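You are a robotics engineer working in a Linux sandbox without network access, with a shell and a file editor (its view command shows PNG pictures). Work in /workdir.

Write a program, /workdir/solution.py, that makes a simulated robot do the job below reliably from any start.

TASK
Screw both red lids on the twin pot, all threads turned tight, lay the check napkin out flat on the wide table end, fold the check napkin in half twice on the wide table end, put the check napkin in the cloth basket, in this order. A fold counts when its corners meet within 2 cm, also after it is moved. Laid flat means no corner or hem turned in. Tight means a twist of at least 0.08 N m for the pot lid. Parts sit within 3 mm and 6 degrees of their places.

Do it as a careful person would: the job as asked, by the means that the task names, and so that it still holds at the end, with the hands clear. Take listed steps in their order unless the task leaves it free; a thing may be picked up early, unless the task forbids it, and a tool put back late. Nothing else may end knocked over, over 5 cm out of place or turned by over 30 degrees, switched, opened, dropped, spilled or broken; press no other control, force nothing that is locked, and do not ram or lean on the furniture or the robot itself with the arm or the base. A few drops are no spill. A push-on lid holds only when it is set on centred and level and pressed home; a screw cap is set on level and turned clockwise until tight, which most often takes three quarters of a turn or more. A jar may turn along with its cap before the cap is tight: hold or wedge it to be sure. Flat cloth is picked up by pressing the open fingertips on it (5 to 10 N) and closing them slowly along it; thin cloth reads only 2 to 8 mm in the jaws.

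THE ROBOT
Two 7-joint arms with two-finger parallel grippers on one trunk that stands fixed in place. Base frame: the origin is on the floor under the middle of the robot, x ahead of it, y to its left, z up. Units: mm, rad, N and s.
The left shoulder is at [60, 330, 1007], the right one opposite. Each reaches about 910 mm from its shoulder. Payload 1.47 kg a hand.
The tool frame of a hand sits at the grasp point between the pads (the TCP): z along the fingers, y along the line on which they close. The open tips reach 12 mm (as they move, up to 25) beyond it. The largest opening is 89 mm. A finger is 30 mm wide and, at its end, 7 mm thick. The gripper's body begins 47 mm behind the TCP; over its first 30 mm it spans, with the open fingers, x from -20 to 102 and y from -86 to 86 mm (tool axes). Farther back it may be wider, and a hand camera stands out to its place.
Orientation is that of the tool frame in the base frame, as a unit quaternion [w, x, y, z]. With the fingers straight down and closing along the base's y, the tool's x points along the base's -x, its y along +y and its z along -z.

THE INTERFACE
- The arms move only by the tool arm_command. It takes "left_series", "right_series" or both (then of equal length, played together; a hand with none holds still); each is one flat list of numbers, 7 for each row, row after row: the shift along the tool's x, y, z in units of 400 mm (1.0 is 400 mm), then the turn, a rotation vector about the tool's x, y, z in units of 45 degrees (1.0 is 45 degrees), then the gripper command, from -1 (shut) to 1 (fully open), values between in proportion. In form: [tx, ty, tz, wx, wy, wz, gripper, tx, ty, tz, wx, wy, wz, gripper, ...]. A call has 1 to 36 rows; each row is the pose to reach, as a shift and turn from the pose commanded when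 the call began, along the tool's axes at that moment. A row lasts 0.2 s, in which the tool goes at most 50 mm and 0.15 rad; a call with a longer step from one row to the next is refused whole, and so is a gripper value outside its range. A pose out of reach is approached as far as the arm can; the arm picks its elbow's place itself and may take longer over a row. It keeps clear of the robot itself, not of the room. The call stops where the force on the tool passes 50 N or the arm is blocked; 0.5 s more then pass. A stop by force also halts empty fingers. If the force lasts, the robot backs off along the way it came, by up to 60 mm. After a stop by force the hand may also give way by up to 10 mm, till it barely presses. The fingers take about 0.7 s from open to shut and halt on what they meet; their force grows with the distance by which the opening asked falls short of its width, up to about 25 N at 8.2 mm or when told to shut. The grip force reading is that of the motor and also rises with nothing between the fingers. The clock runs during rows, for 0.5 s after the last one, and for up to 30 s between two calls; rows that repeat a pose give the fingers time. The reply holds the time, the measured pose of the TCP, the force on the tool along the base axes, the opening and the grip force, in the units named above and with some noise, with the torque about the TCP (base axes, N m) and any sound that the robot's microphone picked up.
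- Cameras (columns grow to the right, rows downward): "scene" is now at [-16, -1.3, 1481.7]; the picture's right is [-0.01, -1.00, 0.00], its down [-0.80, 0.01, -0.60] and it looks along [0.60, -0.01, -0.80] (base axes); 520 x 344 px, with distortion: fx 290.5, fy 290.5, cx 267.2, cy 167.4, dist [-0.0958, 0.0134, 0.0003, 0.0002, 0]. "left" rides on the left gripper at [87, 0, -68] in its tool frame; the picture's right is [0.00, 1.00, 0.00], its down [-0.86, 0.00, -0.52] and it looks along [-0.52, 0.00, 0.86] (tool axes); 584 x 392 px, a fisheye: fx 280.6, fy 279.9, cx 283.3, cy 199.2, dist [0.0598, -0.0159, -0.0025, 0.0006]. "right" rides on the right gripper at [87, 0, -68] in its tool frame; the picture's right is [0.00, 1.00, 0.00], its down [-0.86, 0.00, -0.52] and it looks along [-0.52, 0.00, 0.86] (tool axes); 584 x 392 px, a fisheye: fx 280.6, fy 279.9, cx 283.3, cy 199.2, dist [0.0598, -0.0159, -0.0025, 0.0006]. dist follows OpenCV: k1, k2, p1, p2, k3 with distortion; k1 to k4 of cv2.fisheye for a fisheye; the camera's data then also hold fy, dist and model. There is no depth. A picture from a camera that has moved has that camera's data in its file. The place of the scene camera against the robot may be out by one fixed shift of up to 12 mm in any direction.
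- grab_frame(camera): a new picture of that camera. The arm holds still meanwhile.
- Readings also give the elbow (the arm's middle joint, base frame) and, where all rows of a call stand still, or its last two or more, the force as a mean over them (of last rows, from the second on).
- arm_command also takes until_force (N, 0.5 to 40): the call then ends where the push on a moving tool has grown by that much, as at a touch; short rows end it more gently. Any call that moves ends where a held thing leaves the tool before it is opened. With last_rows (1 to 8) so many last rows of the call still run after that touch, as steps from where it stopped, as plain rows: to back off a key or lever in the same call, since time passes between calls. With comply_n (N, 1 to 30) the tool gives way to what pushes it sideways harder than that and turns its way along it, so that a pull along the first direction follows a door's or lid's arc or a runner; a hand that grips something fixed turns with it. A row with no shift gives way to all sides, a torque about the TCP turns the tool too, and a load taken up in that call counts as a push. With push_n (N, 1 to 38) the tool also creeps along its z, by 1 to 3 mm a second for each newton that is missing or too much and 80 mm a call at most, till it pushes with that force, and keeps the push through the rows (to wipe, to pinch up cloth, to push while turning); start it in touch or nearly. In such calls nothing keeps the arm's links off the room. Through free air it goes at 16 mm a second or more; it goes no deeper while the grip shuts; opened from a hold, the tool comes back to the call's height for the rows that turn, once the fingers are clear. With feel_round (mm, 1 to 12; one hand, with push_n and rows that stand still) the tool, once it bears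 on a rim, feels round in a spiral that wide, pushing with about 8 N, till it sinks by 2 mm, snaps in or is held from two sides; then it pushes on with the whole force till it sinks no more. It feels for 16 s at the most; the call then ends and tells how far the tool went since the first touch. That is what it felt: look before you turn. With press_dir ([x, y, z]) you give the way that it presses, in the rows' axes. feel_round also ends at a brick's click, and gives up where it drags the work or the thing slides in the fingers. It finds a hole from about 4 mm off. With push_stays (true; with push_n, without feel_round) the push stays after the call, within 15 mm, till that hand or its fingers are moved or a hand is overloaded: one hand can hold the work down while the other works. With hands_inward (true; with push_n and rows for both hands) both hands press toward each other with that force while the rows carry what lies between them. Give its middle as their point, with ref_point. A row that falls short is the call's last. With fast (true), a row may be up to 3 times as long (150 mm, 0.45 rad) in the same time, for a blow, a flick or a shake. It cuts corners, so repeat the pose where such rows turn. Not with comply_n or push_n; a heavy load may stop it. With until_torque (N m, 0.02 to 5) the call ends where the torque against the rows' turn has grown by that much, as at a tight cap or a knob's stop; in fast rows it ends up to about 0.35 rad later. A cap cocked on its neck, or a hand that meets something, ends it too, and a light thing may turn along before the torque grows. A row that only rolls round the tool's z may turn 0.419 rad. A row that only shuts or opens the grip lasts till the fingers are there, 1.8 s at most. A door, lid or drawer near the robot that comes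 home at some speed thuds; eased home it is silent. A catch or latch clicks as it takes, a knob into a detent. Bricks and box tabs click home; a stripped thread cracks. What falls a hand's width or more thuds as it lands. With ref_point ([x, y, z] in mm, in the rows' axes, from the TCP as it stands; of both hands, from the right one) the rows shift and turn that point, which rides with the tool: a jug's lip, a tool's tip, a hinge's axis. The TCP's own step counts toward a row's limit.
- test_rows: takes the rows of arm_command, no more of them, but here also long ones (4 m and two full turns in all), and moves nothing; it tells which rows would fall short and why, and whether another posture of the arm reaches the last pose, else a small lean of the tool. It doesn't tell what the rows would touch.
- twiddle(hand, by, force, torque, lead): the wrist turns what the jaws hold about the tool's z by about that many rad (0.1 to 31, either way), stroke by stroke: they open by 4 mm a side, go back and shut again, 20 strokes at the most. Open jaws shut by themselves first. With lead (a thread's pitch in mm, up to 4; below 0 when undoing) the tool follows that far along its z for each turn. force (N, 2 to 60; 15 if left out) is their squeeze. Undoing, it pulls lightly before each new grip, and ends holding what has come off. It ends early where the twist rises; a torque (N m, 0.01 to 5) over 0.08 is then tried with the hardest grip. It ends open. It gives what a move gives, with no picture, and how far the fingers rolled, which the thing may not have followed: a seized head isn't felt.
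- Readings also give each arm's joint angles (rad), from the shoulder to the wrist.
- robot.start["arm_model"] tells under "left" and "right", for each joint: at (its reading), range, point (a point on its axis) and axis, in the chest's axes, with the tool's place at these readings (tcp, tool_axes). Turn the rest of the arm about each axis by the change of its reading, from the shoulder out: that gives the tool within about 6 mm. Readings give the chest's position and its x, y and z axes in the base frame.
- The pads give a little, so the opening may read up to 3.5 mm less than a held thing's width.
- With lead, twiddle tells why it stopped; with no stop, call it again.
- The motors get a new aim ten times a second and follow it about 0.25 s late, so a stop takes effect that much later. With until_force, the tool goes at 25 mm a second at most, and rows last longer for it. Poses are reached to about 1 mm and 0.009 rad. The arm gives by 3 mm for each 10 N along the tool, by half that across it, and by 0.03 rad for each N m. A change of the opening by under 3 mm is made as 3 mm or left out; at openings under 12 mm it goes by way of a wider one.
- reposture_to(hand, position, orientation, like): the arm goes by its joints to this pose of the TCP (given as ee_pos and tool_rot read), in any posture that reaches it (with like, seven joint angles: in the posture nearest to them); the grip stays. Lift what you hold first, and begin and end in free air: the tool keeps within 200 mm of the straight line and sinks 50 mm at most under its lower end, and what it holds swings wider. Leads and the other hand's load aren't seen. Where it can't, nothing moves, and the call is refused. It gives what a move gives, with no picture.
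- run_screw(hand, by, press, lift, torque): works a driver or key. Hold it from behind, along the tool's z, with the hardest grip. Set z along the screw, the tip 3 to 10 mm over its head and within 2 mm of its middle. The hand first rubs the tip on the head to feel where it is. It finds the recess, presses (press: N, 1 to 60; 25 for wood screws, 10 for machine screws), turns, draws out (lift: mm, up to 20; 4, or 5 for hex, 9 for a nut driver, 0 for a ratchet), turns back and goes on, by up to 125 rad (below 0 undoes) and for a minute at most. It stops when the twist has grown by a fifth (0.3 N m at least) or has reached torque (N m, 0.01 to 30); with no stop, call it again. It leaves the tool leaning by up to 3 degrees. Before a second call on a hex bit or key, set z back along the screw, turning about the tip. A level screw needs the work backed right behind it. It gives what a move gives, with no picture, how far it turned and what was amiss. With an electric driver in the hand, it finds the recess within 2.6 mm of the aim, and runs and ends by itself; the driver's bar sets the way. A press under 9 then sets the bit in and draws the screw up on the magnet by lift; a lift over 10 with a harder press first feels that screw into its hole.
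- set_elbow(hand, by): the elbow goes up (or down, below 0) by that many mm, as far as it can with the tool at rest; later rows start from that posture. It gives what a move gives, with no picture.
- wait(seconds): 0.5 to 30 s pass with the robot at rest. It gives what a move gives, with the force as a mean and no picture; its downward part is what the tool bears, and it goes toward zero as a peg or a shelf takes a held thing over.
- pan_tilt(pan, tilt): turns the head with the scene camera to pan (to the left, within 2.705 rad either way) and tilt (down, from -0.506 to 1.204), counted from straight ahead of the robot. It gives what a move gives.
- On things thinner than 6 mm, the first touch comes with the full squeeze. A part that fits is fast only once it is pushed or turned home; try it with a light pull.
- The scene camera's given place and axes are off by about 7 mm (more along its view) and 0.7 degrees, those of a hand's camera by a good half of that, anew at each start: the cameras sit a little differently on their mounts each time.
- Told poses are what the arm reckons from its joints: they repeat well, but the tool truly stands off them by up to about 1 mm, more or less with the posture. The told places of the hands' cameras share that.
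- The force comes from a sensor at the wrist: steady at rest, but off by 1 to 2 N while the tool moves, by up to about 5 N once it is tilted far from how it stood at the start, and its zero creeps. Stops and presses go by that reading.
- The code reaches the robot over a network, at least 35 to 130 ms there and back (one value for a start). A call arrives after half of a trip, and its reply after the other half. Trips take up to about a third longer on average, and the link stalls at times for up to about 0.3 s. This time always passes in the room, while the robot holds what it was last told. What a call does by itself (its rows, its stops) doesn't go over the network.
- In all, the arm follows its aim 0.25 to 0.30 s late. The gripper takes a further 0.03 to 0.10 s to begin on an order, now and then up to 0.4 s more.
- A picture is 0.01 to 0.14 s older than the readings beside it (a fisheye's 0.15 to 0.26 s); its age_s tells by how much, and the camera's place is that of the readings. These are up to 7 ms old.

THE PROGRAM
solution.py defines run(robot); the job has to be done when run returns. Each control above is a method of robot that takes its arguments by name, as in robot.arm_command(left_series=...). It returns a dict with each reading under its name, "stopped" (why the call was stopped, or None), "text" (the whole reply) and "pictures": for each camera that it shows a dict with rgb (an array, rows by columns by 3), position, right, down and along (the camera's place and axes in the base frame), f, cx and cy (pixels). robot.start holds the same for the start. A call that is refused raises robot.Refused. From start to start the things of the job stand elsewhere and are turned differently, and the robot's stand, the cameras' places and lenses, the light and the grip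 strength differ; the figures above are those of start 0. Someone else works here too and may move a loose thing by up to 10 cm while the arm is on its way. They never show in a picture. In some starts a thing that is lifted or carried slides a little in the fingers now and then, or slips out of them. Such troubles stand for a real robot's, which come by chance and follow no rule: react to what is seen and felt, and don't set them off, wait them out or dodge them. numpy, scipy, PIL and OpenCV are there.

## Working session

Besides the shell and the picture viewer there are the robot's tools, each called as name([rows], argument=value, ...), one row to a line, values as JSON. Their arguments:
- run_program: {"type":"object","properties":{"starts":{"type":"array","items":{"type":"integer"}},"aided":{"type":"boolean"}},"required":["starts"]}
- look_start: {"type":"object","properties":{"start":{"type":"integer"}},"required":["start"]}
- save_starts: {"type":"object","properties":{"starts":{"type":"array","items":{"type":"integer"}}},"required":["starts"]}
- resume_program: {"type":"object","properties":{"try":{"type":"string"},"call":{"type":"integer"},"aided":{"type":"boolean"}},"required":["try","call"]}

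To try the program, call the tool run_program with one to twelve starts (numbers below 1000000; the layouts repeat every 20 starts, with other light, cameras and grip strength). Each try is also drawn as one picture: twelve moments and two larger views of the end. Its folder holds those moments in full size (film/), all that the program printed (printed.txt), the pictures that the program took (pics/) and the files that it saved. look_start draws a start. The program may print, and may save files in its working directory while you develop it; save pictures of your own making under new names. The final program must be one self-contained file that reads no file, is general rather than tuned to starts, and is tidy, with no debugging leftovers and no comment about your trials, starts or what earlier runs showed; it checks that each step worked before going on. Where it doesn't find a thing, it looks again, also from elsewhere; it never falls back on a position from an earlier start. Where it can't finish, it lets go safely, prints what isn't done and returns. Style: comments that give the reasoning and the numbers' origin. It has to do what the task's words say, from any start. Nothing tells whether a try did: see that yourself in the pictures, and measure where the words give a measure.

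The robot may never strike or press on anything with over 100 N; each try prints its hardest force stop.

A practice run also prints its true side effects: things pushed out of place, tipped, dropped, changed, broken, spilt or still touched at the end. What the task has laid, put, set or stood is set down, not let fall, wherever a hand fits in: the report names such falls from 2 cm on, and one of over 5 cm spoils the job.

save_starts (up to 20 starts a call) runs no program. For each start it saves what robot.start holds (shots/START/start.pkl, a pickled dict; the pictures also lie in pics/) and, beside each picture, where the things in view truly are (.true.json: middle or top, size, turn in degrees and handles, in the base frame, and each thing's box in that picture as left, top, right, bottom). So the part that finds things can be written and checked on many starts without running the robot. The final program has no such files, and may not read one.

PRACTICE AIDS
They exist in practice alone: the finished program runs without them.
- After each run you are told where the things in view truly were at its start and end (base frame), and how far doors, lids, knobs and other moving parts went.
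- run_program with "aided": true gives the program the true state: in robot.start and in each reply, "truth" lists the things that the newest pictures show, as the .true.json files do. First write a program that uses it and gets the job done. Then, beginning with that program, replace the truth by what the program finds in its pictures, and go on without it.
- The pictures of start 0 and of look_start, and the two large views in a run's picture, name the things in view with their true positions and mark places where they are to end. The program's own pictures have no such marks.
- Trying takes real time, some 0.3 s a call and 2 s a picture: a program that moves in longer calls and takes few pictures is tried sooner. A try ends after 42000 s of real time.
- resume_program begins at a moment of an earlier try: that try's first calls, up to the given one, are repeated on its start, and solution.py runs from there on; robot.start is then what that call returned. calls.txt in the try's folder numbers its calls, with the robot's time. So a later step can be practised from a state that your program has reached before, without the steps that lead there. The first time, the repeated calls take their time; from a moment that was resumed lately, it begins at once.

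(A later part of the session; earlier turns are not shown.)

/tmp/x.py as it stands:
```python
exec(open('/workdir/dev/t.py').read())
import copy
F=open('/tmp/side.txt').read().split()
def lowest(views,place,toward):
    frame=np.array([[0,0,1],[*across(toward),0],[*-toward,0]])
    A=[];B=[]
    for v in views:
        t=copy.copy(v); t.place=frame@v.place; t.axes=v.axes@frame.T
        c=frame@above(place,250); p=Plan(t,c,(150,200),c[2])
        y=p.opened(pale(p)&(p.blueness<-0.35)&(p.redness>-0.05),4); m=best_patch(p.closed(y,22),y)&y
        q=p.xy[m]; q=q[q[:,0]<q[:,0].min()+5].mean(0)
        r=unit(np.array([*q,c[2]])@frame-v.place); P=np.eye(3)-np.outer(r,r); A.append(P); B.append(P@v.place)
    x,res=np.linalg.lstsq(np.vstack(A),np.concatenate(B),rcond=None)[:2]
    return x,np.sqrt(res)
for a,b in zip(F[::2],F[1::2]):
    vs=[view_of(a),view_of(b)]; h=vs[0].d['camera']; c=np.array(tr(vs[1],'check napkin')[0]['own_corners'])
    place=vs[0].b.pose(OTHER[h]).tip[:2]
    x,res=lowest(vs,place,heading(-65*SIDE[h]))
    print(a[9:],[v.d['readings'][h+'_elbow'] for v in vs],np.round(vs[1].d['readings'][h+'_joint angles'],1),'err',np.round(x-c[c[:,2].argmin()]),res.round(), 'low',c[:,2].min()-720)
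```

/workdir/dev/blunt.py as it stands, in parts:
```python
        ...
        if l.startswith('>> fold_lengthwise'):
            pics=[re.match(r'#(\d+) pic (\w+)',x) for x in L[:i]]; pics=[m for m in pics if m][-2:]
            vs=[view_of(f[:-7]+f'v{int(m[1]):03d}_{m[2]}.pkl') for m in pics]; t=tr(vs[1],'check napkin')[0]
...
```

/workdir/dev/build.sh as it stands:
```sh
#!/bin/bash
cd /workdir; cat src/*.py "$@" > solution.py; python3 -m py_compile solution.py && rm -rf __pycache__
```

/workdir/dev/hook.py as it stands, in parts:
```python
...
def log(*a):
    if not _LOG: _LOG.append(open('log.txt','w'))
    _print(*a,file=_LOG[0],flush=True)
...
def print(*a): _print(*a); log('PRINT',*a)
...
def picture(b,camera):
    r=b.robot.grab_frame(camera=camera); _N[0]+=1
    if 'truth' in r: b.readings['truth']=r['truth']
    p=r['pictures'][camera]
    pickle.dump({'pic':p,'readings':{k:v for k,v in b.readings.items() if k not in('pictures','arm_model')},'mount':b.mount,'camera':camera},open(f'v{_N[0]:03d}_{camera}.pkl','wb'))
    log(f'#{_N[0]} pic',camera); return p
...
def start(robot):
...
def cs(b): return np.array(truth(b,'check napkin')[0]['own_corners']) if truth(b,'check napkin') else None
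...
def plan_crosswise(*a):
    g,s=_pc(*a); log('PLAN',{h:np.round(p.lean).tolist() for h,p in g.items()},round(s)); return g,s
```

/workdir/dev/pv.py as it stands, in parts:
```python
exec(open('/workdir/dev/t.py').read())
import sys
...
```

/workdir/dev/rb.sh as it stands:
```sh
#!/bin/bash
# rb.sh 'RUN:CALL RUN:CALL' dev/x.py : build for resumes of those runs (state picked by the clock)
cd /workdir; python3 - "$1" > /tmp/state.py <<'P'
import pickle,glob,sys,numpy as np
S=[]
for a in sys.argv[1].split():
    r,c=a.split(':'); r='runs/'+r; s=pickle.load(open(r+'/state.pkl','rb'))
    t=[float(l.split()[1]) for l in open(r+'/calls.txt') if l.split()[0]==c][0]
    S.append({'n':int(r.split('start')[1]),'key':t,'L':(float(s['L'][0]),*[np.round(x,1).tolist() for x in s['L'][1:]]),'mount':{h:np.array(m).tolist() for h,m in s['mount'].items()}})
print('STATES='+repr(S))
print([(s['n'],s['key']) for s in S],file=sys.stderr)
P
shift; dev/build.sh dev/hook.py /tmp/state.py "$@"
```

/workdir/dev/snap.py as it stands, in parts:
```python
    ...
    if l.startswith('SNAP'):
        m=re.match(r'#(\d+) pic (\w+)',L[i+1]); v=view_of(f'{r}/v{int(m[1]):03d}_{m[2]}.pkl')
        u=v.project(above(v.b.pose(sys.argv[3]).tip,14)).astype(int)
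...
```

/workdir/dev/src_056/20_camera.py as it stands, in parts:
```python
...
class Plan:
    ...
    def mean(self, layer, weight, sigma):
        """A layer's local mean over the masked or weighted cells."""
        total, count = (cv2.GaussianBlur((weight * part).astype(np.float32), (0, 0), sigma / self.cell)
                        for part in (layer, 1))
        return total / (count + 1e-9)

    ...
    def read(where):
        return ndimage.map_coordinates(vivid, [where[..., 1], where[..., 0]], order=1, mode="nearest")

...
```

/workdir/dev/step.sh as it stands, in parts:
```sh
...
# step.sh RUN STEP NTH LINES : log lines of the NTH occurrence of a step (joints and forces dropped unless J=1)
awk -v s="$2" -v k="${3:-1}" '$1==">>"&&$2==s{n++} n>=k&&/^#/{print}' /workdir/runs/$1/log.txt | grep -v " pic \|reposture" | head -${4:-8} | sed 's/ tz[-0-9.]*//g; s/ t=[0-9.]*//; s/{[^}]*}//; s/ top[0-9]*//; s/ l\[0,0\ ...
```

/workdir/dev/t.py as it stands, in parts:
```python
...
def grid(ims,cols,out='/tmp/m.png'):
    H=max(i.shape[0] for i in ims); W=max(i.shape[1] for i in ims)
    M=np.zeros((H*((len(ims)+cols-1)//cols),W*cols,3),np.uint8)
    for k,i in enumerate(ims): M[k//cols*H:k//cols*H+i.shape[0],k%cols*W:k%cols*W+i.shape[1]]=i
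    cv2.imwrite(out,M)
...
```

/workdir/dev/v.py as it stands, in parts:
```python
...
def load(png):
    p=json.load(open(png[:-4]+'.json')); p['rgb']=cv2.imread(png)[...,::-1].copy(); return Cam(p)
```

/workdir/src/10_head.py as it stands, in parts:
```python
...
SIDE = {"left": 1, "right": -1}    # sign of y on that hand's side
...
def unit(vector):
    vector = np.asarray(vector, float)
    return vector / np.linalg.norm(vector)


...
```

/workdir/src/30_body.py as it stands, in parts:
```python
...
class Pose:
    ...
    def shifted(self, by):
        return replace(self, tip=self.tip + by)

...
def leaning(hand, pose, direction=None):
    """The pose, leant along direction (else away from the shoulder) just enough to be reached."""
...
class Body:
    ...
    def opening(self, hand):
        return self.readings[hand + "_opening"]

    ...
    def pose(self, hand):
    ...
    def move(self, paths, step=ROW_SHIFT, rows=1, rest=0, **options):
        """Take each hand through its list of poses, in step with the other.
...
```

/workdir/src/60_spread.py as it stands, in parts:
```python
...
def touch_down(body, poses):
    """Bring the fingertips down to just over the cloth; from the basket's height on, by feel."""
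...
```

```bash
cd /workdir; cat dev/t.py; python3 - <<'P'
import re,glob,numpy as np
for f in sorted(glob.glob('runs/0[4-6]*/log.txt')):
    L=open(f).read().split('\n'); step=''
    for i,l in enumerate(L):
        if l.startswith('>>'): step=l[3:]
        if l.startswith('MEAS') and L[i+1].startswith('TRUE'):
            try:
                s=eval(re.search(r'\]\] (\[[^]]*\])',l)[1]); c=np.array(eval(re.search(r'(\[\[.*?\]\])',L[i+1])[1]))
            except Exception as e: continue
            if max(s)<300:
                d=np.linalg.norm(c[:,None]-c,axis=2).max()
                print(f[5:17],step[:10],np.round(s).astype(int),'max %.0f'%d,'x',c[:,0]-c[:,0].min(),'y',c[:,1]-c[:,1].min(),'z',c[:,2]-720,re.search(r'top \S+',L[i+1])[0] if 'top' in L[i+1] else '')
P
```

```text
import glob,json,pickle,time
for _f in sorted(glob.glob('/workdir/src/*.py')): exec(compile(open(_f).read(),_f,'exec'))
np.set_printoptions(suppress=True, linewidth=200, precision=2)
def pic(png):
    p=json.load(open(png[:-4]+'.json')); p['rgb']=cv2.imread(png)[...,::-1].copy(); return p
def hv(p,err,tcp=None):
    v=View(p); R=v.axes.T@MOUNT_AXES; t=mounted_view(p,err)
    tcp=v.place-R@MOUNT_PLACE if tcp is None else np.array(tcp)
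    return View(p,tcp+R@t.place,t.axes@R.T)
def show(plan,mask=None,pts=(),scale=1):
    im=np.clip(plan.rgb,0,255).astype(np.uint8).copy(); im[~plan.seen]//=3
    if mask is not None:
        cs,_=cv2.findContours(mask.astype(np.uint8),cv2.RETR_LIST,cv2.CHAIN_APPROX_NONE); cv2.drawContours(im,cs,-1,(0,255,255),1)
    for p in pts: cv2.circle(im,tuple(np.round(plan.index(p[:2])[::-1]).astype(int)),2,(0,0,255),-1)
    im=im[::-1,::-1,::-1]
    return cv2.resize(im,None,fx=scale,fy=scale,interpolation=cv2.INTER_AREA)
class FakeRobot:
    def __init__(s,r): s.start=r
_MC={}
def view_of(f,mount=None):
    d=pickle.load(open(f,'rb')); b=Body(FakeRobot({**d['readings'],'pictures':{}})); b.mount=dict(d['mount']) if mount is None else {h:mount for h in SIDE}
    b.mount_fit={h:1 for h in SIDE}; b.picture=lambda c:d['pic']; h=d['camera']
    if h!='scene' and not b.mount[h].any():
        k=f.rsplit('/',1)[0]+f'/pics/000_{h}.png'
        if k not in _MC: _MC[k]=mount_error(pic(k),88.8)[0]
        b.mount[h]=_MC[k]
    v=View(d['pic']) if h=='scene' else b.look(h); v.d=d; v.b=b; return v
def grid(ims,cols,out='/tmp/m.png'):
    H=max(i.shape[0] for i in ims); W=max(i.shape[1] for i in ims)
    M=np.zeros((H*((len(ims)+cols-1)//cols),W*cols,3),np.uint8)
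    for k,i in enumerate(ims): M[k//cols*H:k//cols*H+i.shape[0],k%cols*W:k%cols*W+i.shape[1]]=i
    cv2.imwrite(out,M)
def tr(v,name): return [t for t in v.d['readings'].get('truth') or [] if t['name']==name]
056_start60/ fold_cross [210 142 213 139] max 9 x [7 0 1 4] y [6 1 0 8] z [5 3 6 4] top 737.0
056_start60/ take_crest [214 146 217 144] max 9 x [7 1 0 3] y [3 3 0 3] z [ 9  9 14  8] top 739.0
056_start60/ fold_cross [209 140 214 137] max 18 x [0 8 8 8] y [ 0  5  5 16] z [3 4 8 6] top 735.0
056_start60/ take_crest [218 147 215 144] max 6 x [0 6 4 0] y [0 1 0 0] z [10 11 13  9] top 734.0
056_start62/ fold_cross [208 140 218 140] max 26 x [ 0 12 11 10] y [ 0 12  9 23] z [4 6 9 9] top 737.0
056_start62/ take_crest [217 150 218 142] max 14 x [ 0 11  9  1] y [0 8 6 4] z [ 9  8 11  8] top 741.0
056_start64/ fold_cross [212 143 215 140] max 11 x [6 0 9 7] y [7 0 5 9] z [4 2 6 3] top 737.0
056_start64/ take_crest [218 146 218 147] max 10 x [3 0 2 3] y [3 0 2 3] z [ 9  8 18  8] top 738.0
056_start67/ fold_cross [194 156 226 139] max 24 x [17  0  2  9] y [ 0  6  6 23] z [1 3 4 2] top 743.0
056_start67/ fold_cross [197 162 224 137] max 26 x [19  1  0 14] y [ 0  4  4 26] z [2 4 6 2] top 742.0
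056_start69/ fold_cross [211 156 213 135] max 36 x [35 15 17  0] y [11  0  0  4] z [1 7 2 3] top 738.0
056_start69/ fold_cross [204 149 209 136] max 38 x [ 0  7 29  9] y [16  0 11 38] z [1 4 2 1] top 744.0
056_start69/ take_crest [222 158 233 145] max 50 x [ 0 18 36 23] y [ 0 27 34 23] z [ 8  6  5 12] top 746.0
056_start71/ fold_cross [210 141 213 138] max 17 x [ 0  8 11  7] y [ 0  7  3 15] z [ 2  1 10  7] top 736.0
056_start71/ take_crest [216 146 216 145] max 9 x [0 5 6 2] y [0 3 0 3] z [ 9  8 15  8] top 739.0
060_start67/ fold_cross [189 169 224 140] max 67 x [ 2  0 64 62] y [26  0 21 20] z [1 1 5 5] top 752.0
061_start76/ fold_cross [204 143 206 137] max 21 x [13  7  0  6] y [17  7  0 14] z [1 5 2 7] top 744.0
```

```bash
cd /workdir; timeout 500 python3 dev/fan.py '0[4-6]*' 2>&1 | cut -c1-230
```

```text
23 pinch-perp   1.0 (after  -0.7) mid-perp   0.6 pat-perp [-0.1  0.3] white at [-7.1 -7.2] fanhang   6.0 fanlay   4.5 dy [ 1. 32.] pin off 1.5 ['10.1', '3.2', '753']
23 pinch-perp  -0.5 (after  -1.1) mid-perp   0.9 pat-perp [0.3 0.3] white at [-7.3 -6.3] fanhang -15.5 fanlay -12.0 dy [-10.  -4.] pin off -1.9 ['10.1', '2.9', '760']
60 pinch-perp   1.7 (after  -1.0) mid-perp   0.5 pat-perp [0.7 0.7] white at [-5.9 -5.6] fanhang   5.5 fanlay   5.0 dy [6. 8.] pin off -0.8 ['6.7', '2.9', '764']
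60 pinch-perp   1.3 (after  -0.2) mid-perp   1.2 pat-perp [ 0. -0.] white at [-5.5 -5.6] fanhang  -9.0 fanlay  -3.5 dy [-5. 11.] pin off -1.9 ['3.2', '2.9', '762']
62 pinch-perp   1.4 (after   0.5) mid-perp   1.7 pat-perp [-0.1 -0.2] white at [-5.9 -6.5] fanhang  -9.5 fanlay  -6.5 dy [-10.  12.] pin off -1.1 ['10.8', '2.9', '762']
64 pinch-perp  -2.3 (after  -2.3) mid-perp  -1.5 pat-perp [-0.3 -0.2] white at [-5.4 -7.6] fanhang   2.5 fanlay   2.0 dy [5. 7.] pin off -1.3 ['7.9', '2.9', '764']
67 pinch-perp   3.3 (after   0.3) mid-perp   1.3 pat-perp [-0.8 -0.7] white at [-7.  -8.4] fanhang  14.5 fanlay  12.0 dy [-6. 17.] pin off -1.2 ['9.6', '4.0', '762']
67 pinch-perp   2.1 (after   1.4) mid-perp   2.5 pat-perp [0.6 0.8] white at [-6.5 -7.8] fanhang  17.5 fanlay  16.0 dy [-4. 22.] pin off -2.2 ['3.2', '3.6', '762']
69 pinch-perp   1.1 (after   0.4) mid-perp   0.9 pat-perp [0.5 0.4] white at [-5.1 -5.6] fanhang   3.0 fanlay   1.0 dy [12.  4.] pin off -0.5 ['3.2', '2.8', '763']
69 pinch-perp   0.1 (after  -0.3) mid-perp   0.3 pat-perp [-0.5 -0.8] white at [-6.  -6.5] fanhang  -6.5 fanlay -13.5 dy [10. 32.] pin off -1.4 ['9.7', '10.3', '754']
71 pinch-perp  -0.3 (after  -0.7) mid-perp   0.2 pat-perp [-0.2 -0. ] white at [-4.8 -7.4] fanhang  -8.0 fanlay  -6.0 dy [-5. 10.] pin off -1.4 ['8.5', '3.6', '763']
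76 pinch-perp   0.4 (after  -0.1) mid-perp   0.3 pat-perp [ 0.  -0.2] white at [-6.  -6.1] fanhang -16.5 fanlay -17.0 dy [ 8. 15.] pin off -0.4 ['11.1', '9.7', '762']
76 pinch-perp  -0.4 (after  -1.1) mid-perp  -0.2 pat-perp [0.4 0.2] white at [-5.4 -5.7] fanhang  -3.5 fanlay  13.5 dy [31. 22.] pin off -0.9 ['9.7', '10.7', '757']
67 pinch-perp   0.2 (after  -0.3) mid-perp   1.2 pat-perp [-0.4 -0.4] white at [-7.  -7.9] fanhang   6.0 fanlay   0.5 dy [16.  9.] pin off 0.1 ['9.6', '6.8', '751']
76 pinch-perp  -0.1 (after   0.7) mid-perp   0.7 pat-perp [0.1 0. ] white at [-6.1 -6.1] fanhang  13.0 fanlay   6.5 dy [14. 10.] pin off -0.3 ['3.6', '5.2', '759']
```

```bash
cd /workdir; cat > dev/lag.py <<'P'
import re,sys,glob,numpy as np
np.set_printoptions(linewidth=200)
for f in sorted(glob.glob('/workdir/runs/'+sys.argv[1]+'/log.txt')):
    L=open(f).read().split('\n')
    for i,l in enumerate(L):
        if l.startswith('>> fold_crosswise'):
            mv=[x for x in L[i:i+16] if re.match(r'#\d+ t=\S+ [LR]\[',x)]
            k=[j for j,x in enumerate(mv) if 'push_n' in x]
            if not k or len(mv)<k[0]+5: continue
            k=k[0]
            cor=lambda x:np.array(eval(re.search(r'\| (\[\[.*\]\])',x)[1]),float)
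            try: a,b,c,h,y=[cor(mv[k+j]) for j in (-1,0,1,2,3)]
            except Exception: continue
            left=a[:,1]>a[:,1].mean(); li=np.where(left)[0]; ri=np.where(~left)[0]
            li=li[np.argsort(-a[li,2])]; ri=ri[np.argsort(-a[ri,2])]; o=[li[0],li[1],ri[0],ri[1]]
            ops=lambda x:re.findall(r'op(\S+)',x)
            I=lambda v:np.round(v).astype(int)
            print(f.split('/')[-2][:3]+f.split('/')[-2][-3:-8:-1][:0],f.split('/')[-2][-2:],'z0',I(a[o,2]-720),'y0',I(a[li[0],1]-a[li[1],1]),I(a[ri[0],1]-a[ri[1],1]),'dy',I((b-a)[o,1]),'dx',I((b-a)[o,0]),ops(mv[k]),ops(mv[k+1]),ops(mv[k+2]),'hang z',I(h[o,2]-720),'x',I(h[o,0]-h[:,0].mean()),'lay y',I(y[o,1]-y[:,1].mean()),'x',I(y[o,0]-y[:,0].mean()))
P
python3 dev/lag.py '0[4-6]*' | sed "s/'//g; s/  */ /g"; grep -h -A12 ">> fold_crosswise" runs/061*/log.txt | cut -c1-420
```

```text
040 23 z0 [ 1 1 10 1] y0 14 18 dy [ -8 -12 14 12] dx [5 8 1 1] [2.2, 2.2, 742] [2.2, 2.2, 743] [2.2, 2.2, 949] hang z [23 28 26 27] x [-136 125 -125 135] lay y [ 7 -2 3 -8] x [-143 128 -129 143]
042 23 z0 [1 1 2 1] y0 4 0 dy [-33 -33 30 30] dx [ 1 0 -3 -3] [10.1, 6.1, 749] [10.1, 3.2, 753] [9.4, 3.2, 940] hang z [ 5 24 15 9] x [-12 18 2 -8] lay y [ -7 25 -4 -13] x [-14 18 8 -12]
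045 23 z0 [1 1 2 1] y0 4 0 dy [-40 -40 38 38] dx [ 1 0 -2 -1] [10.4, 3.2, 756] [10.1, 2.9, 760] [10.1, 2.9, 937] hang z [ 1 7 16 17] x [-10 -6 7 8] lay y [-6 0 3 4] x [-8 -4 5 7]
046 23 z0 [1 1 2 1] y0 4 0 dy [-42 -42 38 38] dx [ 3 2 -5 -4] [10.1, 2.9, 758] [9.7, 2.9, 763] [9.7, 2.9, 940] hang z [ 3 15 15 17] x [-7 3 1 4] lay y [-8 10 -2 0] x [-4 0 1 3]
047 23 z0 [1 1 2 1] y0 4 0 dy [-42 -42 38 38] dx [ 4 4 -3 -2] [10.4, 3.2, 758] [10.4, 2.9, 762] [10.4, 2.9, 942] hang z [ 6 17 18 16] x [-5 3 1 1] lay y [-4 5 0 0] x [-2 2 0 0]
056 60 z0 [2 1 5 1] y0 0 -3 dy [-44 -42 40 40] dx [7 6 1 2] [6.7, 2.9, 759] [6.7, 2.9, 764] [6.7, 2.9, 941] hang z [16 13 14 11] x [ 0 5 0 -6] lay y [ 4 2 -4 -3] x [ 1 4 -2 -3]
056 60 z0 [2 1 4 1] y0 -9 -2 dy [-42 -42 38 37] dx [ 6 6 -5 -4] [8.4, 6.1, 758] [3.2, 2.9, 762] [3.2, 2.9, 939] hang z [27 6 16 14] x [ 0 -8 6 2] lay y [10 -6 -2 -2] x [ 3 -6 2 2]
056 62 z0 [1 1 3 1] y0 5 -6 dy [-39 -39 39 38] dx [ 4 4 -3 -2] [10.8, 2.9, 758] [10.8, 2.9, 762] [10.8, 2.9, 941] hang z [ 1 17 15 17] x [-12 2 5 4] lay y [-11 12 -1 1] x [-8 2 3 4]
056 64 z0 [1 1 4 1] y0 0 1 dy [-39 -39 41 41] dx [ 0 -2 3 2] [8.9, 2.9, 759] [7.9, 2.9, 764] [7.9, 2.9, 941] hang z [14 16 16 9] x [ 2 1 5 -7] lay y [ 2 4 -2 -4] x [ 0 2 4 -6]
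056 67 z0 [2 1 2 1] y0 -9 -3 dy [-42 -42 39 37] dx [ 8 8 -9 -8] [10.0, 4.0, 757] [9.6, 4.0, 762] [8.8, 4.0, 940] hang z [20 3 18 15] x [ 6 8 -6 -9] lay y [14 -9 -2 -3] x [ 2 10 -5 -7]
056 67 z0 [2 1 2 1] y0 -13 0 dy [-41 -39 41 41] dx [14 13 0 0] [3.6, 3.6, 758] [3.2, 3.6, 762] [3.2, 3.6, 941] hang z [30 7 19 16] x [ 9 8 -9 -9] lay y [18 -8 -4 -4] x [ 6 10 -8 -8]
056 69 z0 [7 0 2 1] y0 13 2 dy [-44 -41 38 38] dx [ 6 5 -4 -3] [3.2, 7.6, 759] [3.2, 2.8, 763] [3.2, 2.8, 942] hang z [18 11 19 18] x [ 15 -12 -3 0] lay y [ 8 0 -4 -3] x [ 18 -17 -2 0]
056 69 z0 [4 3 2 1] y0 12 -1 dy [-37 -37 39 38] dx [5 5 1 2] [9.9, 10.3, 749] [9.7, 10.3, 754] [9.7, 10.3, 931] hang z [ 1 11 18 5] x [-11 5 14 -7] lay y [ -1 21 -4 -15] x [-12 -2 18 -4]
056 71 z0 [2 1 7 1] y0 -2 -5 dy [-40 -39 39 37] dx [ 0 0 -2 -1] [8.8, 4.0, 757] [8.5, 3.6, 763] [8.5, 3.6, 940] hang z [18 6 15 15] x [-2 -6 10 -2] lay y [ 9 -6 -3 1] x [ 1 -6 4 2]
056 76 z0 [5 0 4 1] y0 14 1 dy [-42 -41 38 36] dx [ 1 1 -2 -3] [11.1, 9.7, 756] [11.1, 9.7, 762] [11.1, 9.7, 939] hang z [17 22 18 5] x [ -1 -16 13 3] lay y [ 2 9 -2 -8] x [ 2 -18 12 4]
056 76 z0 [9 0 1 1] y0 13 1 dy [-41 -38 38 37] dx [ 7 6 -1 1] [10.1, 11.1, 751] [9.7, 10.7, 757] [9.7, 10.7, 934] hang z [20 16 8 2] x [ 13 -17 12 -9] lay y [ 17 9 -7 -20] x [ 24 -10 8 -22]
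060 67 z0 [1 1 2 1] y0 7 -3 dy [-39 -39 40 39] dx [11 10 -1 0] [9.6, 6.8, 751] [8.8, 6.4, 756] [8.4, 6.4, 935] hang z [ 1 10 19 1] x [-31 29 29 -26] lay y [ 10 3 4 -16] x [-29 30 32 -32]
061 76 z0 [7 1 2 1] y0 3 0 dy [-44 -43 40 38] dx [ 4 4 -1 -1] [3.6, 5.2, 759] [3.6, 5.2, 765] [3.6, 5.2, 941] hang z [19 20 20 8] x [ 7 -1 3 -9] lay y [ 8 4 -2 -10] x [ 7 0 1 -7]
>> fold_crosswise
PLAN {'left': [-0.0, 0.0], 'right': [10.0, -0.0]} -51
#32 t=397.7 L[477,286,129] y179 l[0,0] e1.6 op88.4 F[0.5,0.0,0.5] tz0.0 j=[0.6,-0.0,-0.5,2.4,-0.0,0.8,0.1] R[380,-12,130] y359 l[10,-1] e3.2 op88.8 F[0.3,-0.7,0.5] tz0.01 j=[1.2,-0.0,-0.3,2.4,-0.2,0.7,-2.1]     | [[499,345,727],[491,-71,722],[489,-71,721],[498,342,721]] top727 o0.52
#33 t=400.8 L[477,136,32] y179 l[0,0] e0.9 op88.4 F[0.2,-0.4,-0.1] tz0.01 j=[-0.4,0.4,0.8,2.3,-0.5,0.6,0.8] R[378,138,34] y359 l[10,0] e0.3 op88.8 F[0.1,-0.6,0.6] tz0.02 j=[1.3,0.5,-0.3,1.9,-0.0,0.6,-2.0]     | [[499,345,727],[491,-71,722],[489,-71,721],[498,342,721]] top727 o0.52
#34 t=402.9 L[479.0,137.1,-7.2] y179 l[0,0] e1.4 op88.4 F[0.4,0.0,0.2] tz0.0 j=[-0.3,0.5,0.7,2.2,-0.6,0.6,0.9] R[377.5,137.7,-4.8] y359 l[10,0] e1.1 op88.8 F[0.2,-0.7,0.1] tz0.01 j=[1.2,0.6,-0.2,1.9,-0.0,0.5,-2.0]  {'until_force': 8}   | [[499,345,727],[491,-71,722],[489,-71,721],[498,342,721]] top727 o0.52
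#35 t=407.9 L[478.1,135.6,1.8] y179 l[0,0] e9.0 op3.6 F[-0.2,-0.3,5.6] tz0.0 j=[-0.3,0.5,0.7,2.3,-0.6,0.6,0.8] R[379.0,139.0,3.6] y359 l[10,0] e8.5 op5.2 F[0.6,-1.0,4.7] tz0.01 j=[1.2,0.6,-0.2,1.9,-0.0,0.5,-2.0]  {'push_n': 5}   | [[503,301,727],[490,-31,722],[488,-33,721],[502,299,721]] top759 o0.41
#36 t=409.1 L[477.6,136.1,7.6] y179 l[0,0] e2.3 op3.6 F[-0.2,0.4,0.0] tz0.0 j=[-0.3,0.5,0.7,2.3,-0.6,0.6,0.8] R[378.3,137.5,8.6] y359 l[10,0] e3.4 op5.2 F[0.7,-0.7,-0.1] tz0.02 j=[1.2,0.6,-0.2,2.0,-0.1,0.5,-2.0]     | [[503,301,727],[491,-31,722],[488,-33,721],[502,299,721]] top765 o0.41
#37 t=413.7 L[479,-51,184] y179 l[0,0] e1.2 op3.6 F[-0.7,0.3,-0.1] tz-0.01 j=[-0.1,0.6,1.1,1.7,-0.6,1.2,1.1] R[378,-48,185] y359 l[10,0] e1.4 op5.2 F[1.4,-0.6,0.0] tz0.0 j=[1.1,-0.2,-0.3,2.4,-0.3,0.8,-2.2]     | [[502,-25,739],[498,-65,740],[486,-54,728],[494,-46,740]] top941 o0.05
#38 t=418.1 L[482.4,169.3,7.0] y179 l[0,0] e1.3 op3.6 F[-0.7,0.0,2.4] tz0.0 j=[-0.6,0.6,0.9,2.3,-0.8,0.7,0.9] R[382.0,170.6,6.5] y359 l[10,0] e1.1 op5.2 F[1.5,-0.9,0.6] tz0.01 j=[1.2,0.7,-0.2,1.8,-0.0,0.6,-2.0]     | [[504,12,721],[498,2,725],[490,-6,723],[497,8,727]] top763 o0.22
#39 t=419.3 L[482.2,169.5,5.6] y179 l[0,0] e1.4 op36.8 F[0.9,-0.1,0.1] tz0.0 j=[-0.6,0.6,0.9,2.3,-0.8,0.7,0.9] R[381.4,170.6,5.7] y359 l[10,0] e1.0 op36.3 F[0.2,-0.6,0.0] tz0.0 j=[1.2,0.7,-0.2,1.8,-0.0,0.6,-2.0]     | [[504,11,721],[498,1,725],[491,-6,722],[497,8,726]] top755 o0.24
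#40 t=421.5 L[483,214,76] y179 l[0,0] e0.8 op36.8 F[0.5,0.1,-0.1] tz0.01 j=[-1.0,0.4,1.2,2.3,-0.6,0.8,0.7] R[382,215,76] y359 l[10,0] e0.5 op36.3 F[0.2,-0.7,0.1] tz0.01 j=[1.3,0.7,-0.2,1.6,-0.0,0.8,-2.0]     | [[504,11,721],[498,1,725],[491,-6,722],[497,8,727]] top744 o0.25
#41 t=423.0 L[483,345,126] y179 l[0,0] e0.8 op36.8 F[0.9,-0.2,0.2] tz0.0 j=[-1.6,0.4,1.6,2.3,-0.5,0.9,0.3] R[382,85,125] y359 l[10,0] e0.4 op36.3 F[0.3,-0.6,0.1] tz0.01 j=[1.2,0.2,-0.3,2.1,-0.1,0.7,-2.1]     | [[504,11,721],[498,1,725],[491,-6,722],[497,8,727]] top744 o0.25
#42 t=429.2 L[387,202,267] y180 l[16,0] e0.3 op86.7 F[0.9,-0.1,-0.1] tz0.0 j=[-2.0,0.8,2.6,2.5,-0.6,1.1,0.9] R[351,-440,240] y180 l[0,0] e1.5 op88.4 F[0.3,-0.5,0.2] tz0.0 j=[0.3,-0.7,-0.5,2.5,-0.3,1.3,-0.1]     | [[504,11,721],[498,1,725],[491,-6,722],[497,8,727]] top744 o0.25
```

```bash
cd /workdir; ls runs/060* runs/060*/pics | head -40; grep -n "" runs/060*/calls.txt | sed -n '120,175p' | cut -c1-90; grep -n "fold_crosswise" -B4 -A2 runs/060*/log.txt | cut -c1-150; cat dev/p1.py
```

```text
runs/060_start67:
calls.txt
film
film.png
log.txt
pics
printed.txt
solution.py
v002_right.pkl
v004_right.pkl
v016_right.pkl
v018_right.pkl
v025_right.pkl
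v027_right.pkl
v037_right.pkl
v040_right.pkl
v052_left.pkl
v055_left.pkl

runs/060_start67/pics:
155_right.json
155_right.png
157_right.json
157_right.png
159_right.json
159_right.png
173_right.json
173_right.png
175_right.json
175_right.png
183_right.json
183_right.png
186_right.json
186_right.png
197_right.json
197_right.png
200_right.json
200_right.png
214_left.json
214_left.png
120:120 246.5 s arm_command
121:121 248.8 s arm_command
122:122 249.8 s arm_command
123:123 253.4 s arm_command
124:124 253.5 s grab_frame
125:125 255.7 s arm_command
126:126 255.8 s grab_frame
127:127 261.6 s arm_command
128:128 261.6 s grab_frame
129:129 269.8 s arm_command
130:130 272.1 s arm_command
131:131 273.5 s arm_command
132:132 276.1 s arm_command
133:133 277.1 s arm_command
134:134 280.7 s arm_command
135:135 282.9 s arm_command
136:136 284.3 s arm_command
137:137 286.9 s arm_command
138:138 287.9 s arm_command
139:139 291.6 s arm_command
140:140 291.7 s grab_frame
141:141 297.5 s arm_command
142:142 297.6 s grab_frame
143:143 305.5 s arm_command
144:144 307.7 s arm_command
145:145 309.1 s arm_command
146:146 311.7 s arm_command
147:147 312.7 s arm_command
148:148 316.9 s arm_command
149:149 316.9 s grab_frame
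150:150 322.7 s arm_command
151:151 322.8 s grab_frame
152:152 326.3 s arm_command
153:153 328.5 s arm_command
154:154 332.1 s arm_command
155:155 333.3 s arm_command
156:156 336.1 s arm_command
157:157 339.9 s arm_command
158:158 340.8 s arm_command
159:159 342.8 s arm_command
160:160 346.8 s arm_command
161:161 346.9 s grab_frame
162:162 348.8 s reposture_to
163:163 354.8 s arm_command
164:164 355.0 s grab_frame
165:165 358.4 s arm_command
166:166 361.3 s arm_command
167:167 364.3 s arm_command
168:168 373.8 s arm_command
169:169 375.1 s arm_command
170:170 378.2 s arm_command
171:171 382.6 s arm_command
172:172 383.8 s arm_command
173:173 386.0 s arm_command
174:174 387.6 s arm_command
175:175 393.8 s arm_command
48-#39 t=354.8 R[528,33,288] y350 l[0,0] e0.7 op88.8 F[0.0,0.0,0.1] tz0.0 j=[0.2,0.5,0.7,1.3,-0.3,1.4,-2.1] L[350,440,240] y180 l[0,0] e0.6 op88.8 F[0
49-#40 pic right
50-MEAS [[506, 242], [509, -173], [646, -173], [644, 249]] [415.1, 137.2, 421.9, 138.4] strip 0.9 packet 421.8
51-TRUE [[638, 246, 721], [646, -170, 721], [645, -173, 722], [641, 239, 721]] [416.1, 419.1, 7.6, 3.3, 409.0, 412.0] top 730.0 0.52
52:>> fold_crosswise
53-PLAN {'left': [-0.0, -0.0], 'right': [10.0, 0.0]} -32
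54-#41 t=358.4 L[628,188,129] y180 l[0,0] e2.0 op88.8 F[0.7,-0.1,0.5] tz0.03 j=[-0.0,0.5,0.3,1.7,-0.2,1.0,0.4] R[530,-114,133] y361 l[10,0] e1.0 op88.
def run(robot):
    b,L=start(robot)
    try:
        view=Pose(above((455,125),58),360,(60,0),OPEN)
        b.go('right',Pose(above((470,0),180),300,(20,0),OPEN),view,rest=2)
        def snap(tag): log('SNAP',tag,b.opening('left')); b.picture('right')
        def close(to,f,rows=3): b.go('left',replace(b.pose('left'),opening=to),rows=rows,push_n=f,push_stays=True)
        for k,(ops,f) in enumerate([((42,),4),((32,),6),((42,),9),((42,),2),((32,58),5),((70,),5),((26,),4)]):
            y=(150,95)[k%2]; p=Pose(above((508+(y-95)*0.05+14,y),2),180,(0,0),ops[0])
            b.go('left',p.shifted([0,0,40]),p.shifted([0,0,4]),rows=2)
            b.go('left',b.pose('left'),rows=3,push_n=f,push_stays=True)
            if len(ops)>1:
                close(14,f); snap(k); q=b.pose('left'); b.go('left',q.shifted([0,0,6]),replace(q.shifted([0,0,6]),opening=ops[1]),replace(q.shifted([0,0,2]),opening=ops[1]),rows=2)
                b.go('left',b.pose('left'),rows=3,push_n=f,push_stays=True)
            else:
                close(ops[0]*0.65,f,2); snap(k)
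            close(13,f); snap(k); close(0,f); snap(k)
            q=b.pose('left'); b.go('left',q.shifted([0,0,12]),rows=3); snap(k)
            b.go('left',q,rows=2); b.go('left',b.pose('left'),replace(b.pose('left'),opening=ops[-1]+8),rows=4,push_n=4)
            b.go('left',b.pose('left').shifted([0,0,30]),rows=2); snap(k)
    except Setback as e: print('SETBACK',e)
    print(b.readings['clock'],round(_time.time()-_T0))
```

```bash
cd /workdir; cp runs/056_start67/state.pkl runs/060_start67/; cp runs/056_start76/state.pkl runs/061_start76/; grep -n "pic right" runs/061*/log.txt | tail -3; grep -B3 "^MEAS" runs/061*/log.txt | cut -c1-100 | head -5; awk '$2>390 && $2<399' runs/061*/calls.txt
cat > dev/q1.py <<'P'
def strip_now(b,L):
    m=[l for l in MEASURED[b.n]]
    return np.array(m,float)
MEASURED={67:[[506, 242], [509, -173], [646, -173], [644, 249]]}
def rel(b,c0):
    c=cs(b); return np.round(c-c0).astype(int).tolist()
def run(robot):
    b,L=start(robot)
    try:
        c=strip_now(b,L); nl,nr,fr,fl=c
        along=unit(nl+fl-nr-fr); hems=(fl+fr)/2-along
        grips,st=plan_crosswise(L,hems,along)
        b.move({h:[leaning(h,p.shifted([0,150*SIDE[h],130]))] for h,p in grips.items()})
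        def snap(tag): log('SNAP',tag,b.opening('left'),b.opening('right')); b.picture('left')
        def close(to,f,rows): b.move({h:[replace(b.pose(h),opening=to)] for h in SIDE},rows=rows,push_n=f,push_stays=True)
        for k,(op,f) in enumerate([(88,5),(60,3),(88,2.5)]):
            g={h:replace(p,opening=op) for h,p in grips.items()}
            touch_down(b,g); close(op,f,5)
            for to in (op-22,op*0.4,16,0): close(to,f,2); snap(k)
            q={h:b.pose(h) for h in SIDE}
            b.move({h:[q[h].shifted([0,0,40])] for h in SIDE},rows=3,rest=2); snap(k)
            b.move({h:[q[h].shifted([0,0,1])] for h in SIDE},rows=3)
            b.move({h:[b.pose(h),replace(b.pose(h),opening=op)] for h in SIDE},rows=5,push_n=4)
            b.move({h:[b.pose(h).shifted([0,0,30])] for h in SIDE},rows=2,rest=2); snap(k)
    except Setback as e: print(e)
P
dev/rb.sh '060_start67:164' dev/q1.py
```

```text
#29 t=385.9 reposture left [2.704, 0.869, -2.29, 2.442, 0.593, 1.122, 0.086] [0.578, -0.52, 0.056, 2
#30 t=391.9 L[379,125,287] y10 l[0,0] e0.7 op88.4 F[0.6,0.2,0.3] tz0.01 j=[1.2,-0.4,-0.5,2.2,-0.2,1.
#31 pic left
MEAS [[361, 345], [354, -70], [491, -73], [499, 347]] [414.9, 137.7, 420.5, 137.9] strip 1.3 packet 
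--
171 391.9 s arm_command
172 391.9 s grab_frame
173 397.7 s arm_command
[(67, 355.0)]
```

resume_program(try="060_start67", call=164, aided=true)

```text
start 67: the program ran to its end; ended at 430 s after 52 calls; force stops 0; side effects: none; picture: runs/062_start67/film.png
truly, at the start (base frame, mm): twin pot middle [690.0, -310.0, 759.0], turned -90.0 degrees; pot lid middle [585.0, -265.0, 731.0], turned -90.0 degrees; pot lid middle [585.0, -355.0, 731.0], turned -90.0 degrees; check napkin middle [681.0, 20.0, 739.0], its own corners [[618.0, 74.0, 724.0], [660.0, -60.0, 731.0], [633.0, -91.0, 738.0], [725.0, 94.0, 721.0]], 30% lying open; wide table end top [665.0, 0.0, 720.0], turned 90.0 degrees; cloth basket top [643.0, 409.0, 724.0], turned -89.0 degrees; dish cloth middle [581.0, -601.0, 723.0], its own corners [[644.0, -657.0, 721.0], [645.0, -650.0, 723.0], [642.0, -650.0, 724.0], [639.0, -655.0, 725.0]], 27% lying open; cloth basket middle [643.0, 409.0, 737.0], turned -89.0 degrees; food container middle [760.0, -590.0, 746.0], turned 94.0 degrees
truly, at the end (base frame, mm): twin pot middle [692.0, -311.0, 759.0], turned -94.0 degrees; pot lid middle [695.0, -270.0, 790.0], turned -98.0 degrees; pot lid middle [690.0, -352.0, 790.0], turned -94.0 degrees; check napkin middle [578.0, 35.0, 726.0], its own corners [[648.0, 204.0, 721.0], [630.0, -136.0, 721.0], [629.0, -136.0, 723.0], [647.0, 198.0, 722.0]], 40% lying open; wide table end top [665.0, 0.0, 720.0], turned 90.0 degrees; cloth basket top [643.0, 409.0, 724.0], turned -89.0 degrees; pot tray middle [637.0, -311.0, 726.0], turned -90.0 degrees; cloth basket middle [643.0, 409.0, 737.0], turned -89.0 degrees; wide bowl middle [1012.0, 123.0, 761.0], turned 90.0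 degrees; square plate middle [1030.0, -101.0, 738.0], turned 90.0 degrees
```

```bash
cd /workdir; cat > dev/snap2.py <<'P'
import sys,re
exec(open('/workdir/dev/t.py').read())
r='runs/'+sys.argv[1]; L=open(r+'/log.txt').read().split('\n'); ims=[]; sc=float(sys.argv[3])
for i,l in enumerate(L):
    if l.startswith('SNAP'):
        m=re.match(r'#(\d+) pic (\w+)',L[i+1]); d=pickle.load(open(f'{r}/v{int(m[1]):03d}_{m[2]}.pkl','rb'))
        im=d['pic']['rgb'][150:392,170:400,::-1][::-1,::-1]
        im=cv2.resize((255*(im/255.)**0.7).astype(np.uint8),None,fx=sc,fy=sc,interpolation=cv2.INTER_AREA); cv2.putText(im,l[5:],(3,12),0,0.45,(255,255,0)); ims.append(im)
grid(ims,int(sys.argv[2]))
P
python3 dev/snap2.py 062_start67 6 1.0; grep "^#.*t=" runs/062*/log.txt | sed -E 's/ j=\[[^]]*\]//g; s/ tz[-0-9.]*//g; s/ y[0-9]+ l\[[^]]*\] e[0-9.]*//g; s/\{[^}]*\}//; s/  +/ /g' | cut -c1-200
```

```text
#1 t=357.9 L[628,187,128] op88.8 F[0.2,0.1,0.8] R[529,-113,133] op88.8 F[-0.9,-0.3,0.3] | [[638,246,721],[646,-170,721],[645,-173,722],[641,239,721]] top730 o0.52
#2 t=360.0 L[627,37,33] op88.8 F[0.5,0.0,0.6] R[529,36,35] op88.8 F[-0.1,0.1,0.0] | [[638,246,721],[646,-170,721],[645,-173,722],[641,239,721]] top730 o0.52
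#3 t=362.2 L[628.5,36.9,-6.7] op88.8 F[0.2,0.0,0.8] R[529.5,36.4,-4.6] op88.8 F[0.0,-0.1,0.0] | [[638,246,721],[646,-170,721],[645,-173,722],[641,239,721]] top730 o0.52
#4 t=364.4 L[629.2,36.3,-11.4] op88.4 F[0.7,-0.2,4.6] R[531.5,37.6,-8.5] op86.8 F[-0.7,-0.7,6.7] | [[639,244,721],[641,-170,721],[639,-172,722],[642,237,721]] top729 o0.51
#5 t=366.7 L[630.2,36.5,-4.2] op66.0 F[2.0,-0.3,5.7] R[531.8,39.2,-2.2] op66.0 F[0.6,0.6,7.4] | [[649,231,721],[642,-159,721],[640,-161,722],[650,225,721]] top743 o0.48
#7 t=368.6 L[630.0,36.5,0.9] op32.8 F[1.0,0.6,6.1] R[530.1,38.1,3.0] op32.4 F[1.0,0.3,5.1] | [[646,217,721],[645,-143,721],[643,-145,722],[647,210,721]] top750 o0.44
#9 t=370.0 L[629.5,36.1,1.6] op13.2 F[0.8,-0.1,4.9] R[530.0,37.3,3.4] op12.8 F[0.5,-0.8,5.3] | [[641,209,721],[643,-134,721],[642,-135,722],[643,202,721]] top756 o0.43
#11 t=376.3 L[628.5,36.0,1.2] op3.2 F[-0.8,-0.1,5.5] R[529.7,36.9,3.3] op8.4 F[0.6,-1.0,5.2] | [[638,209,721],[645,-131,721],[645,-131,722],[641,199,721]] top757 o0.41
#13 t=378.1 L[628,37,39] op3.2 F[0.0,-0.1,0.2] R[528,36,40] op2.8 F[0.4,-0.2,0.0] | [[641,205,721],[641,-119,721],[640,-118,722],[645,194,721]] top795 o0.39
#15 t=380.1 L[628.5,36.3,2.4] op3.2 F[-0.1,0.1,0.5] R[531.0,37.1,6.3] op2.8 F[0.4,-0.5,3.1] | [[640,209,721],[639,-126,721],[639,-127,722],[643,199,721]] top758 o0.41
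#16 t=383.7 L[628.6,35.8,-5.8] op88.0 F[0.5,0.0,0.6] R[531.7,36.3,-5.0] op87.6 F[-0.1,-0.1,0.1] | [[634,235,721],[636,-150,721],[636,-151,722],[637,226,721]] top748 o0.46
#17 t=385.9 L[629,36,24] op88.0 F[0.1,0.1,0.8] R[532,36,25] op87.6 F[-0.2,-0.1,-0.1] | [[634,235,721],[636,-150,721],[636,-151,722],[637,226,721]] top749 o0.46
#19 t=387.4 L[628,37,42] op59.6 F[0.9,-0.2,0.9] R[528,37,44] op59.6 F[0.1,0.1,0.1] | [[634,235,721],[636,-150,721],[636,-151,722],[637,226,721]] top749 o0.46
#20 t=389.6 L[628.1,37.1,1.1] op59.6 F[0.3,0.1,0.9] R[528.6,36.4,4.2] op59.6 F[0.0,0.1,0.2] | [[634,235,721],[636,-150,721],[636,-151,722],[637,226,721]] top749 o0.46
#21 t=391.1 L[628.6,36.8,-2.5] op59.6 F[-0.5,0.5,3.6] R[529.5,36.5,-0.2] op60.0 F[-0.3,-0.3,2.4] | [[634,235,721],[636,-150,721],[636,-151,722],[637,226,721]] top748 o0.46
#22 t=392.9 L[629.0,36.3,0.7] op37.6 F[0.4,0.1,3.5] R[530.0,35.6,3.1] op35.6 F[0.1,-0.6,3.5] | [[642,226,721],[638,-141,721],[636,-142,722],[646,216,721]] top755 o0.44
#24 t=394.4 L[628.6,36.6,1.4] op22.8 F[0.4,0.0,3.7] R[529.8,35.7,4.0] op22.0 F[0.2,-0.5,3.2] | [[647,218,721],[637,-134,721],[636,-135,722],[650,208,721]] top757 o0.42
#26 t=395.8 L[628.2,36.6,1.5] op15.2 F[0.3,0.1,3.0] R[529.4,36.0,3.9] op14.4 F[0.0,-1.1,4.2] | [[650,215,721],[637,-131,721],[635,-132,722],[653,204,721]] top758 o0.42
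#28 t=397.3 L[628.2,36.5,1.1] op2.8 F[0.0,0.2,3.1] R[529.7,35.6,3.5] op2.8 F[0.9,-0.7,2.5] | [[651,213,721],[631,-127,721],[629,-128,723],[655,200,721]] top758 o0.41
#30 t=398.9 L[628,37,41] op2.8 F[-0.1,0.0,0.2] R[529,36,42] op2.8 F[0.6,-0.2,-0.2] | [[653,202,721],[629,-115,721],[628,-116,722],[656,188,721]] top797 o0.38
#32 t=400.2 L[627.9,37.0,1.9] op2.8 F[-0.8,0.3,1.1] R[529.6,35.4,3.8] op2.8 F[0.4,-0.1,-0.1] | [[651,207,721],[628,-126,721],[627,-127,722],[654,194,721]] top759 o0.4
#33 t=403.8 L[627.7,37.2,-2.1] op59.6 F[0.6,0.0,0.8] R[530.3,34.9,-0.1] op59.6 F[-0.5,0.0,0.8] | [[644,228,721],[627,-153,721],[626,-154,722],[646,218,721]] top756 o0.45
#34 t=405.2 L[628,37,28] op59.6 F[0.6,-0.1,0.6] R[530,35,29] op59.6 F[-0.2,-0.3,-0.2] | [[644,228,721],[627,-153,721],[626,-154,722],[646,218,721]] top756 o0.45
#36 t=406.6 L[628,37,32] op87.6 F[0.8,0.2,0.4] R[529,37,35] op87.6 F[-0.2,-0.1,-0.1] | [[644,228,721],[627,-153,721],[626,-154,722],[646,218,721]] top756 o0.45
#37 t=408.9 L[627.7,36.6,-5.8] op87.6 F[0.4,0.1,0.6] R[527.9,35.5,-4.7] op87.6 F[-0.1,0.0,-0.1] | [[644,228,721],[627,-153,721],[626,-154,722],[646,218,721]] top756 o0.45
#38 t=410.5 L[627.9,36.4,-10.6] op87.6 F[0.6,0.0,1.3] R[528.9,35.4,-9.0] op88.0 F[-0.1,-0.3,1.5] | [[644,228,721],[627,-153,721],[626,-154,722],[646,218,721]] top756 o0.45
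#39 t=412.1 L[630.2,36.3,-3.4] op64.4 F[0.9,-0.1,5.1] R[529.4,36.2,-2.1] op64.8 F[1.2,-0.6,5.3] | [[646,219,721],[628,-144,721],[626,-144,722],[649,209,721]] top759 o0.43
#41 t=414.4 L[629.1,36.2,1.0] op32.8 F[0.8,0.3,4.1] R[528.0,35.7,3.0] op34.8 F[0.4,-0.5,2.5] | [[652,203,721],[629,-128,721],[628,-129,723],[655,192,721]] top768 o0.39
#43 t=415.8 L[628.0,36.4,1.6] op13.2 F[0.1,0.5,2.6] R[526.7,35.3,3.4] op15.2 F[0.7,-1.1,2.3] | [[656,193,721],[628,-119,721],[627,-120,723],[658,183,721]] top770 o0.38
#45 t=421.9 L[627.7,36.6,1.6] op3.2 F[1.0,-0.1,1.4] R[526.7,35.8,3.3] op6.0 F[0.3,-0.5,2.6] | [[653,192,721],[624,-119,721],[623,-118,722],[655,181,721]] top771 o0.37
#47 t=423.5 L[628,36,41] op2.8 F[0.6,0.1,0.3] R[527,36,42] op3.2 F[-0.1,-0.1,-0.2] | [[646,185,721],[630,-104,721],[630,-103,722],[649,173,721]] top810 o0.35
#49 t=424.8 L[628.0,37.3,3.1] op3.2 F[-0.2,0.5,1.8] R[526.7,35.6,5.1] op3.2 F[1.3,-0.1,2.1] | [[649,185,721],[630,-113,721],[629,-113,723],[649,176,722]] top773 o0.36
#50 t=428.4 L[628.4,36.9,-5.7] op88.0 F[0.4,0.0,0.5] R[528.7,35.4,-5.7] op88.0 F[-0.1,-0.2,0.0] | [[648,204,721],[630,-136,721],[629,-136,723],[647,198,722]] top765 o0.4
#51 t=429.8 L[628,37,25] op88.0 F[0.6,-0.1,0.2] R[528,36,24] op88.0 F[-0.1,-0.2,-0.1] | [[648,204,721],[630,-136,721],[629,-136,723],[647,198,722]] top763 o0.4
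```

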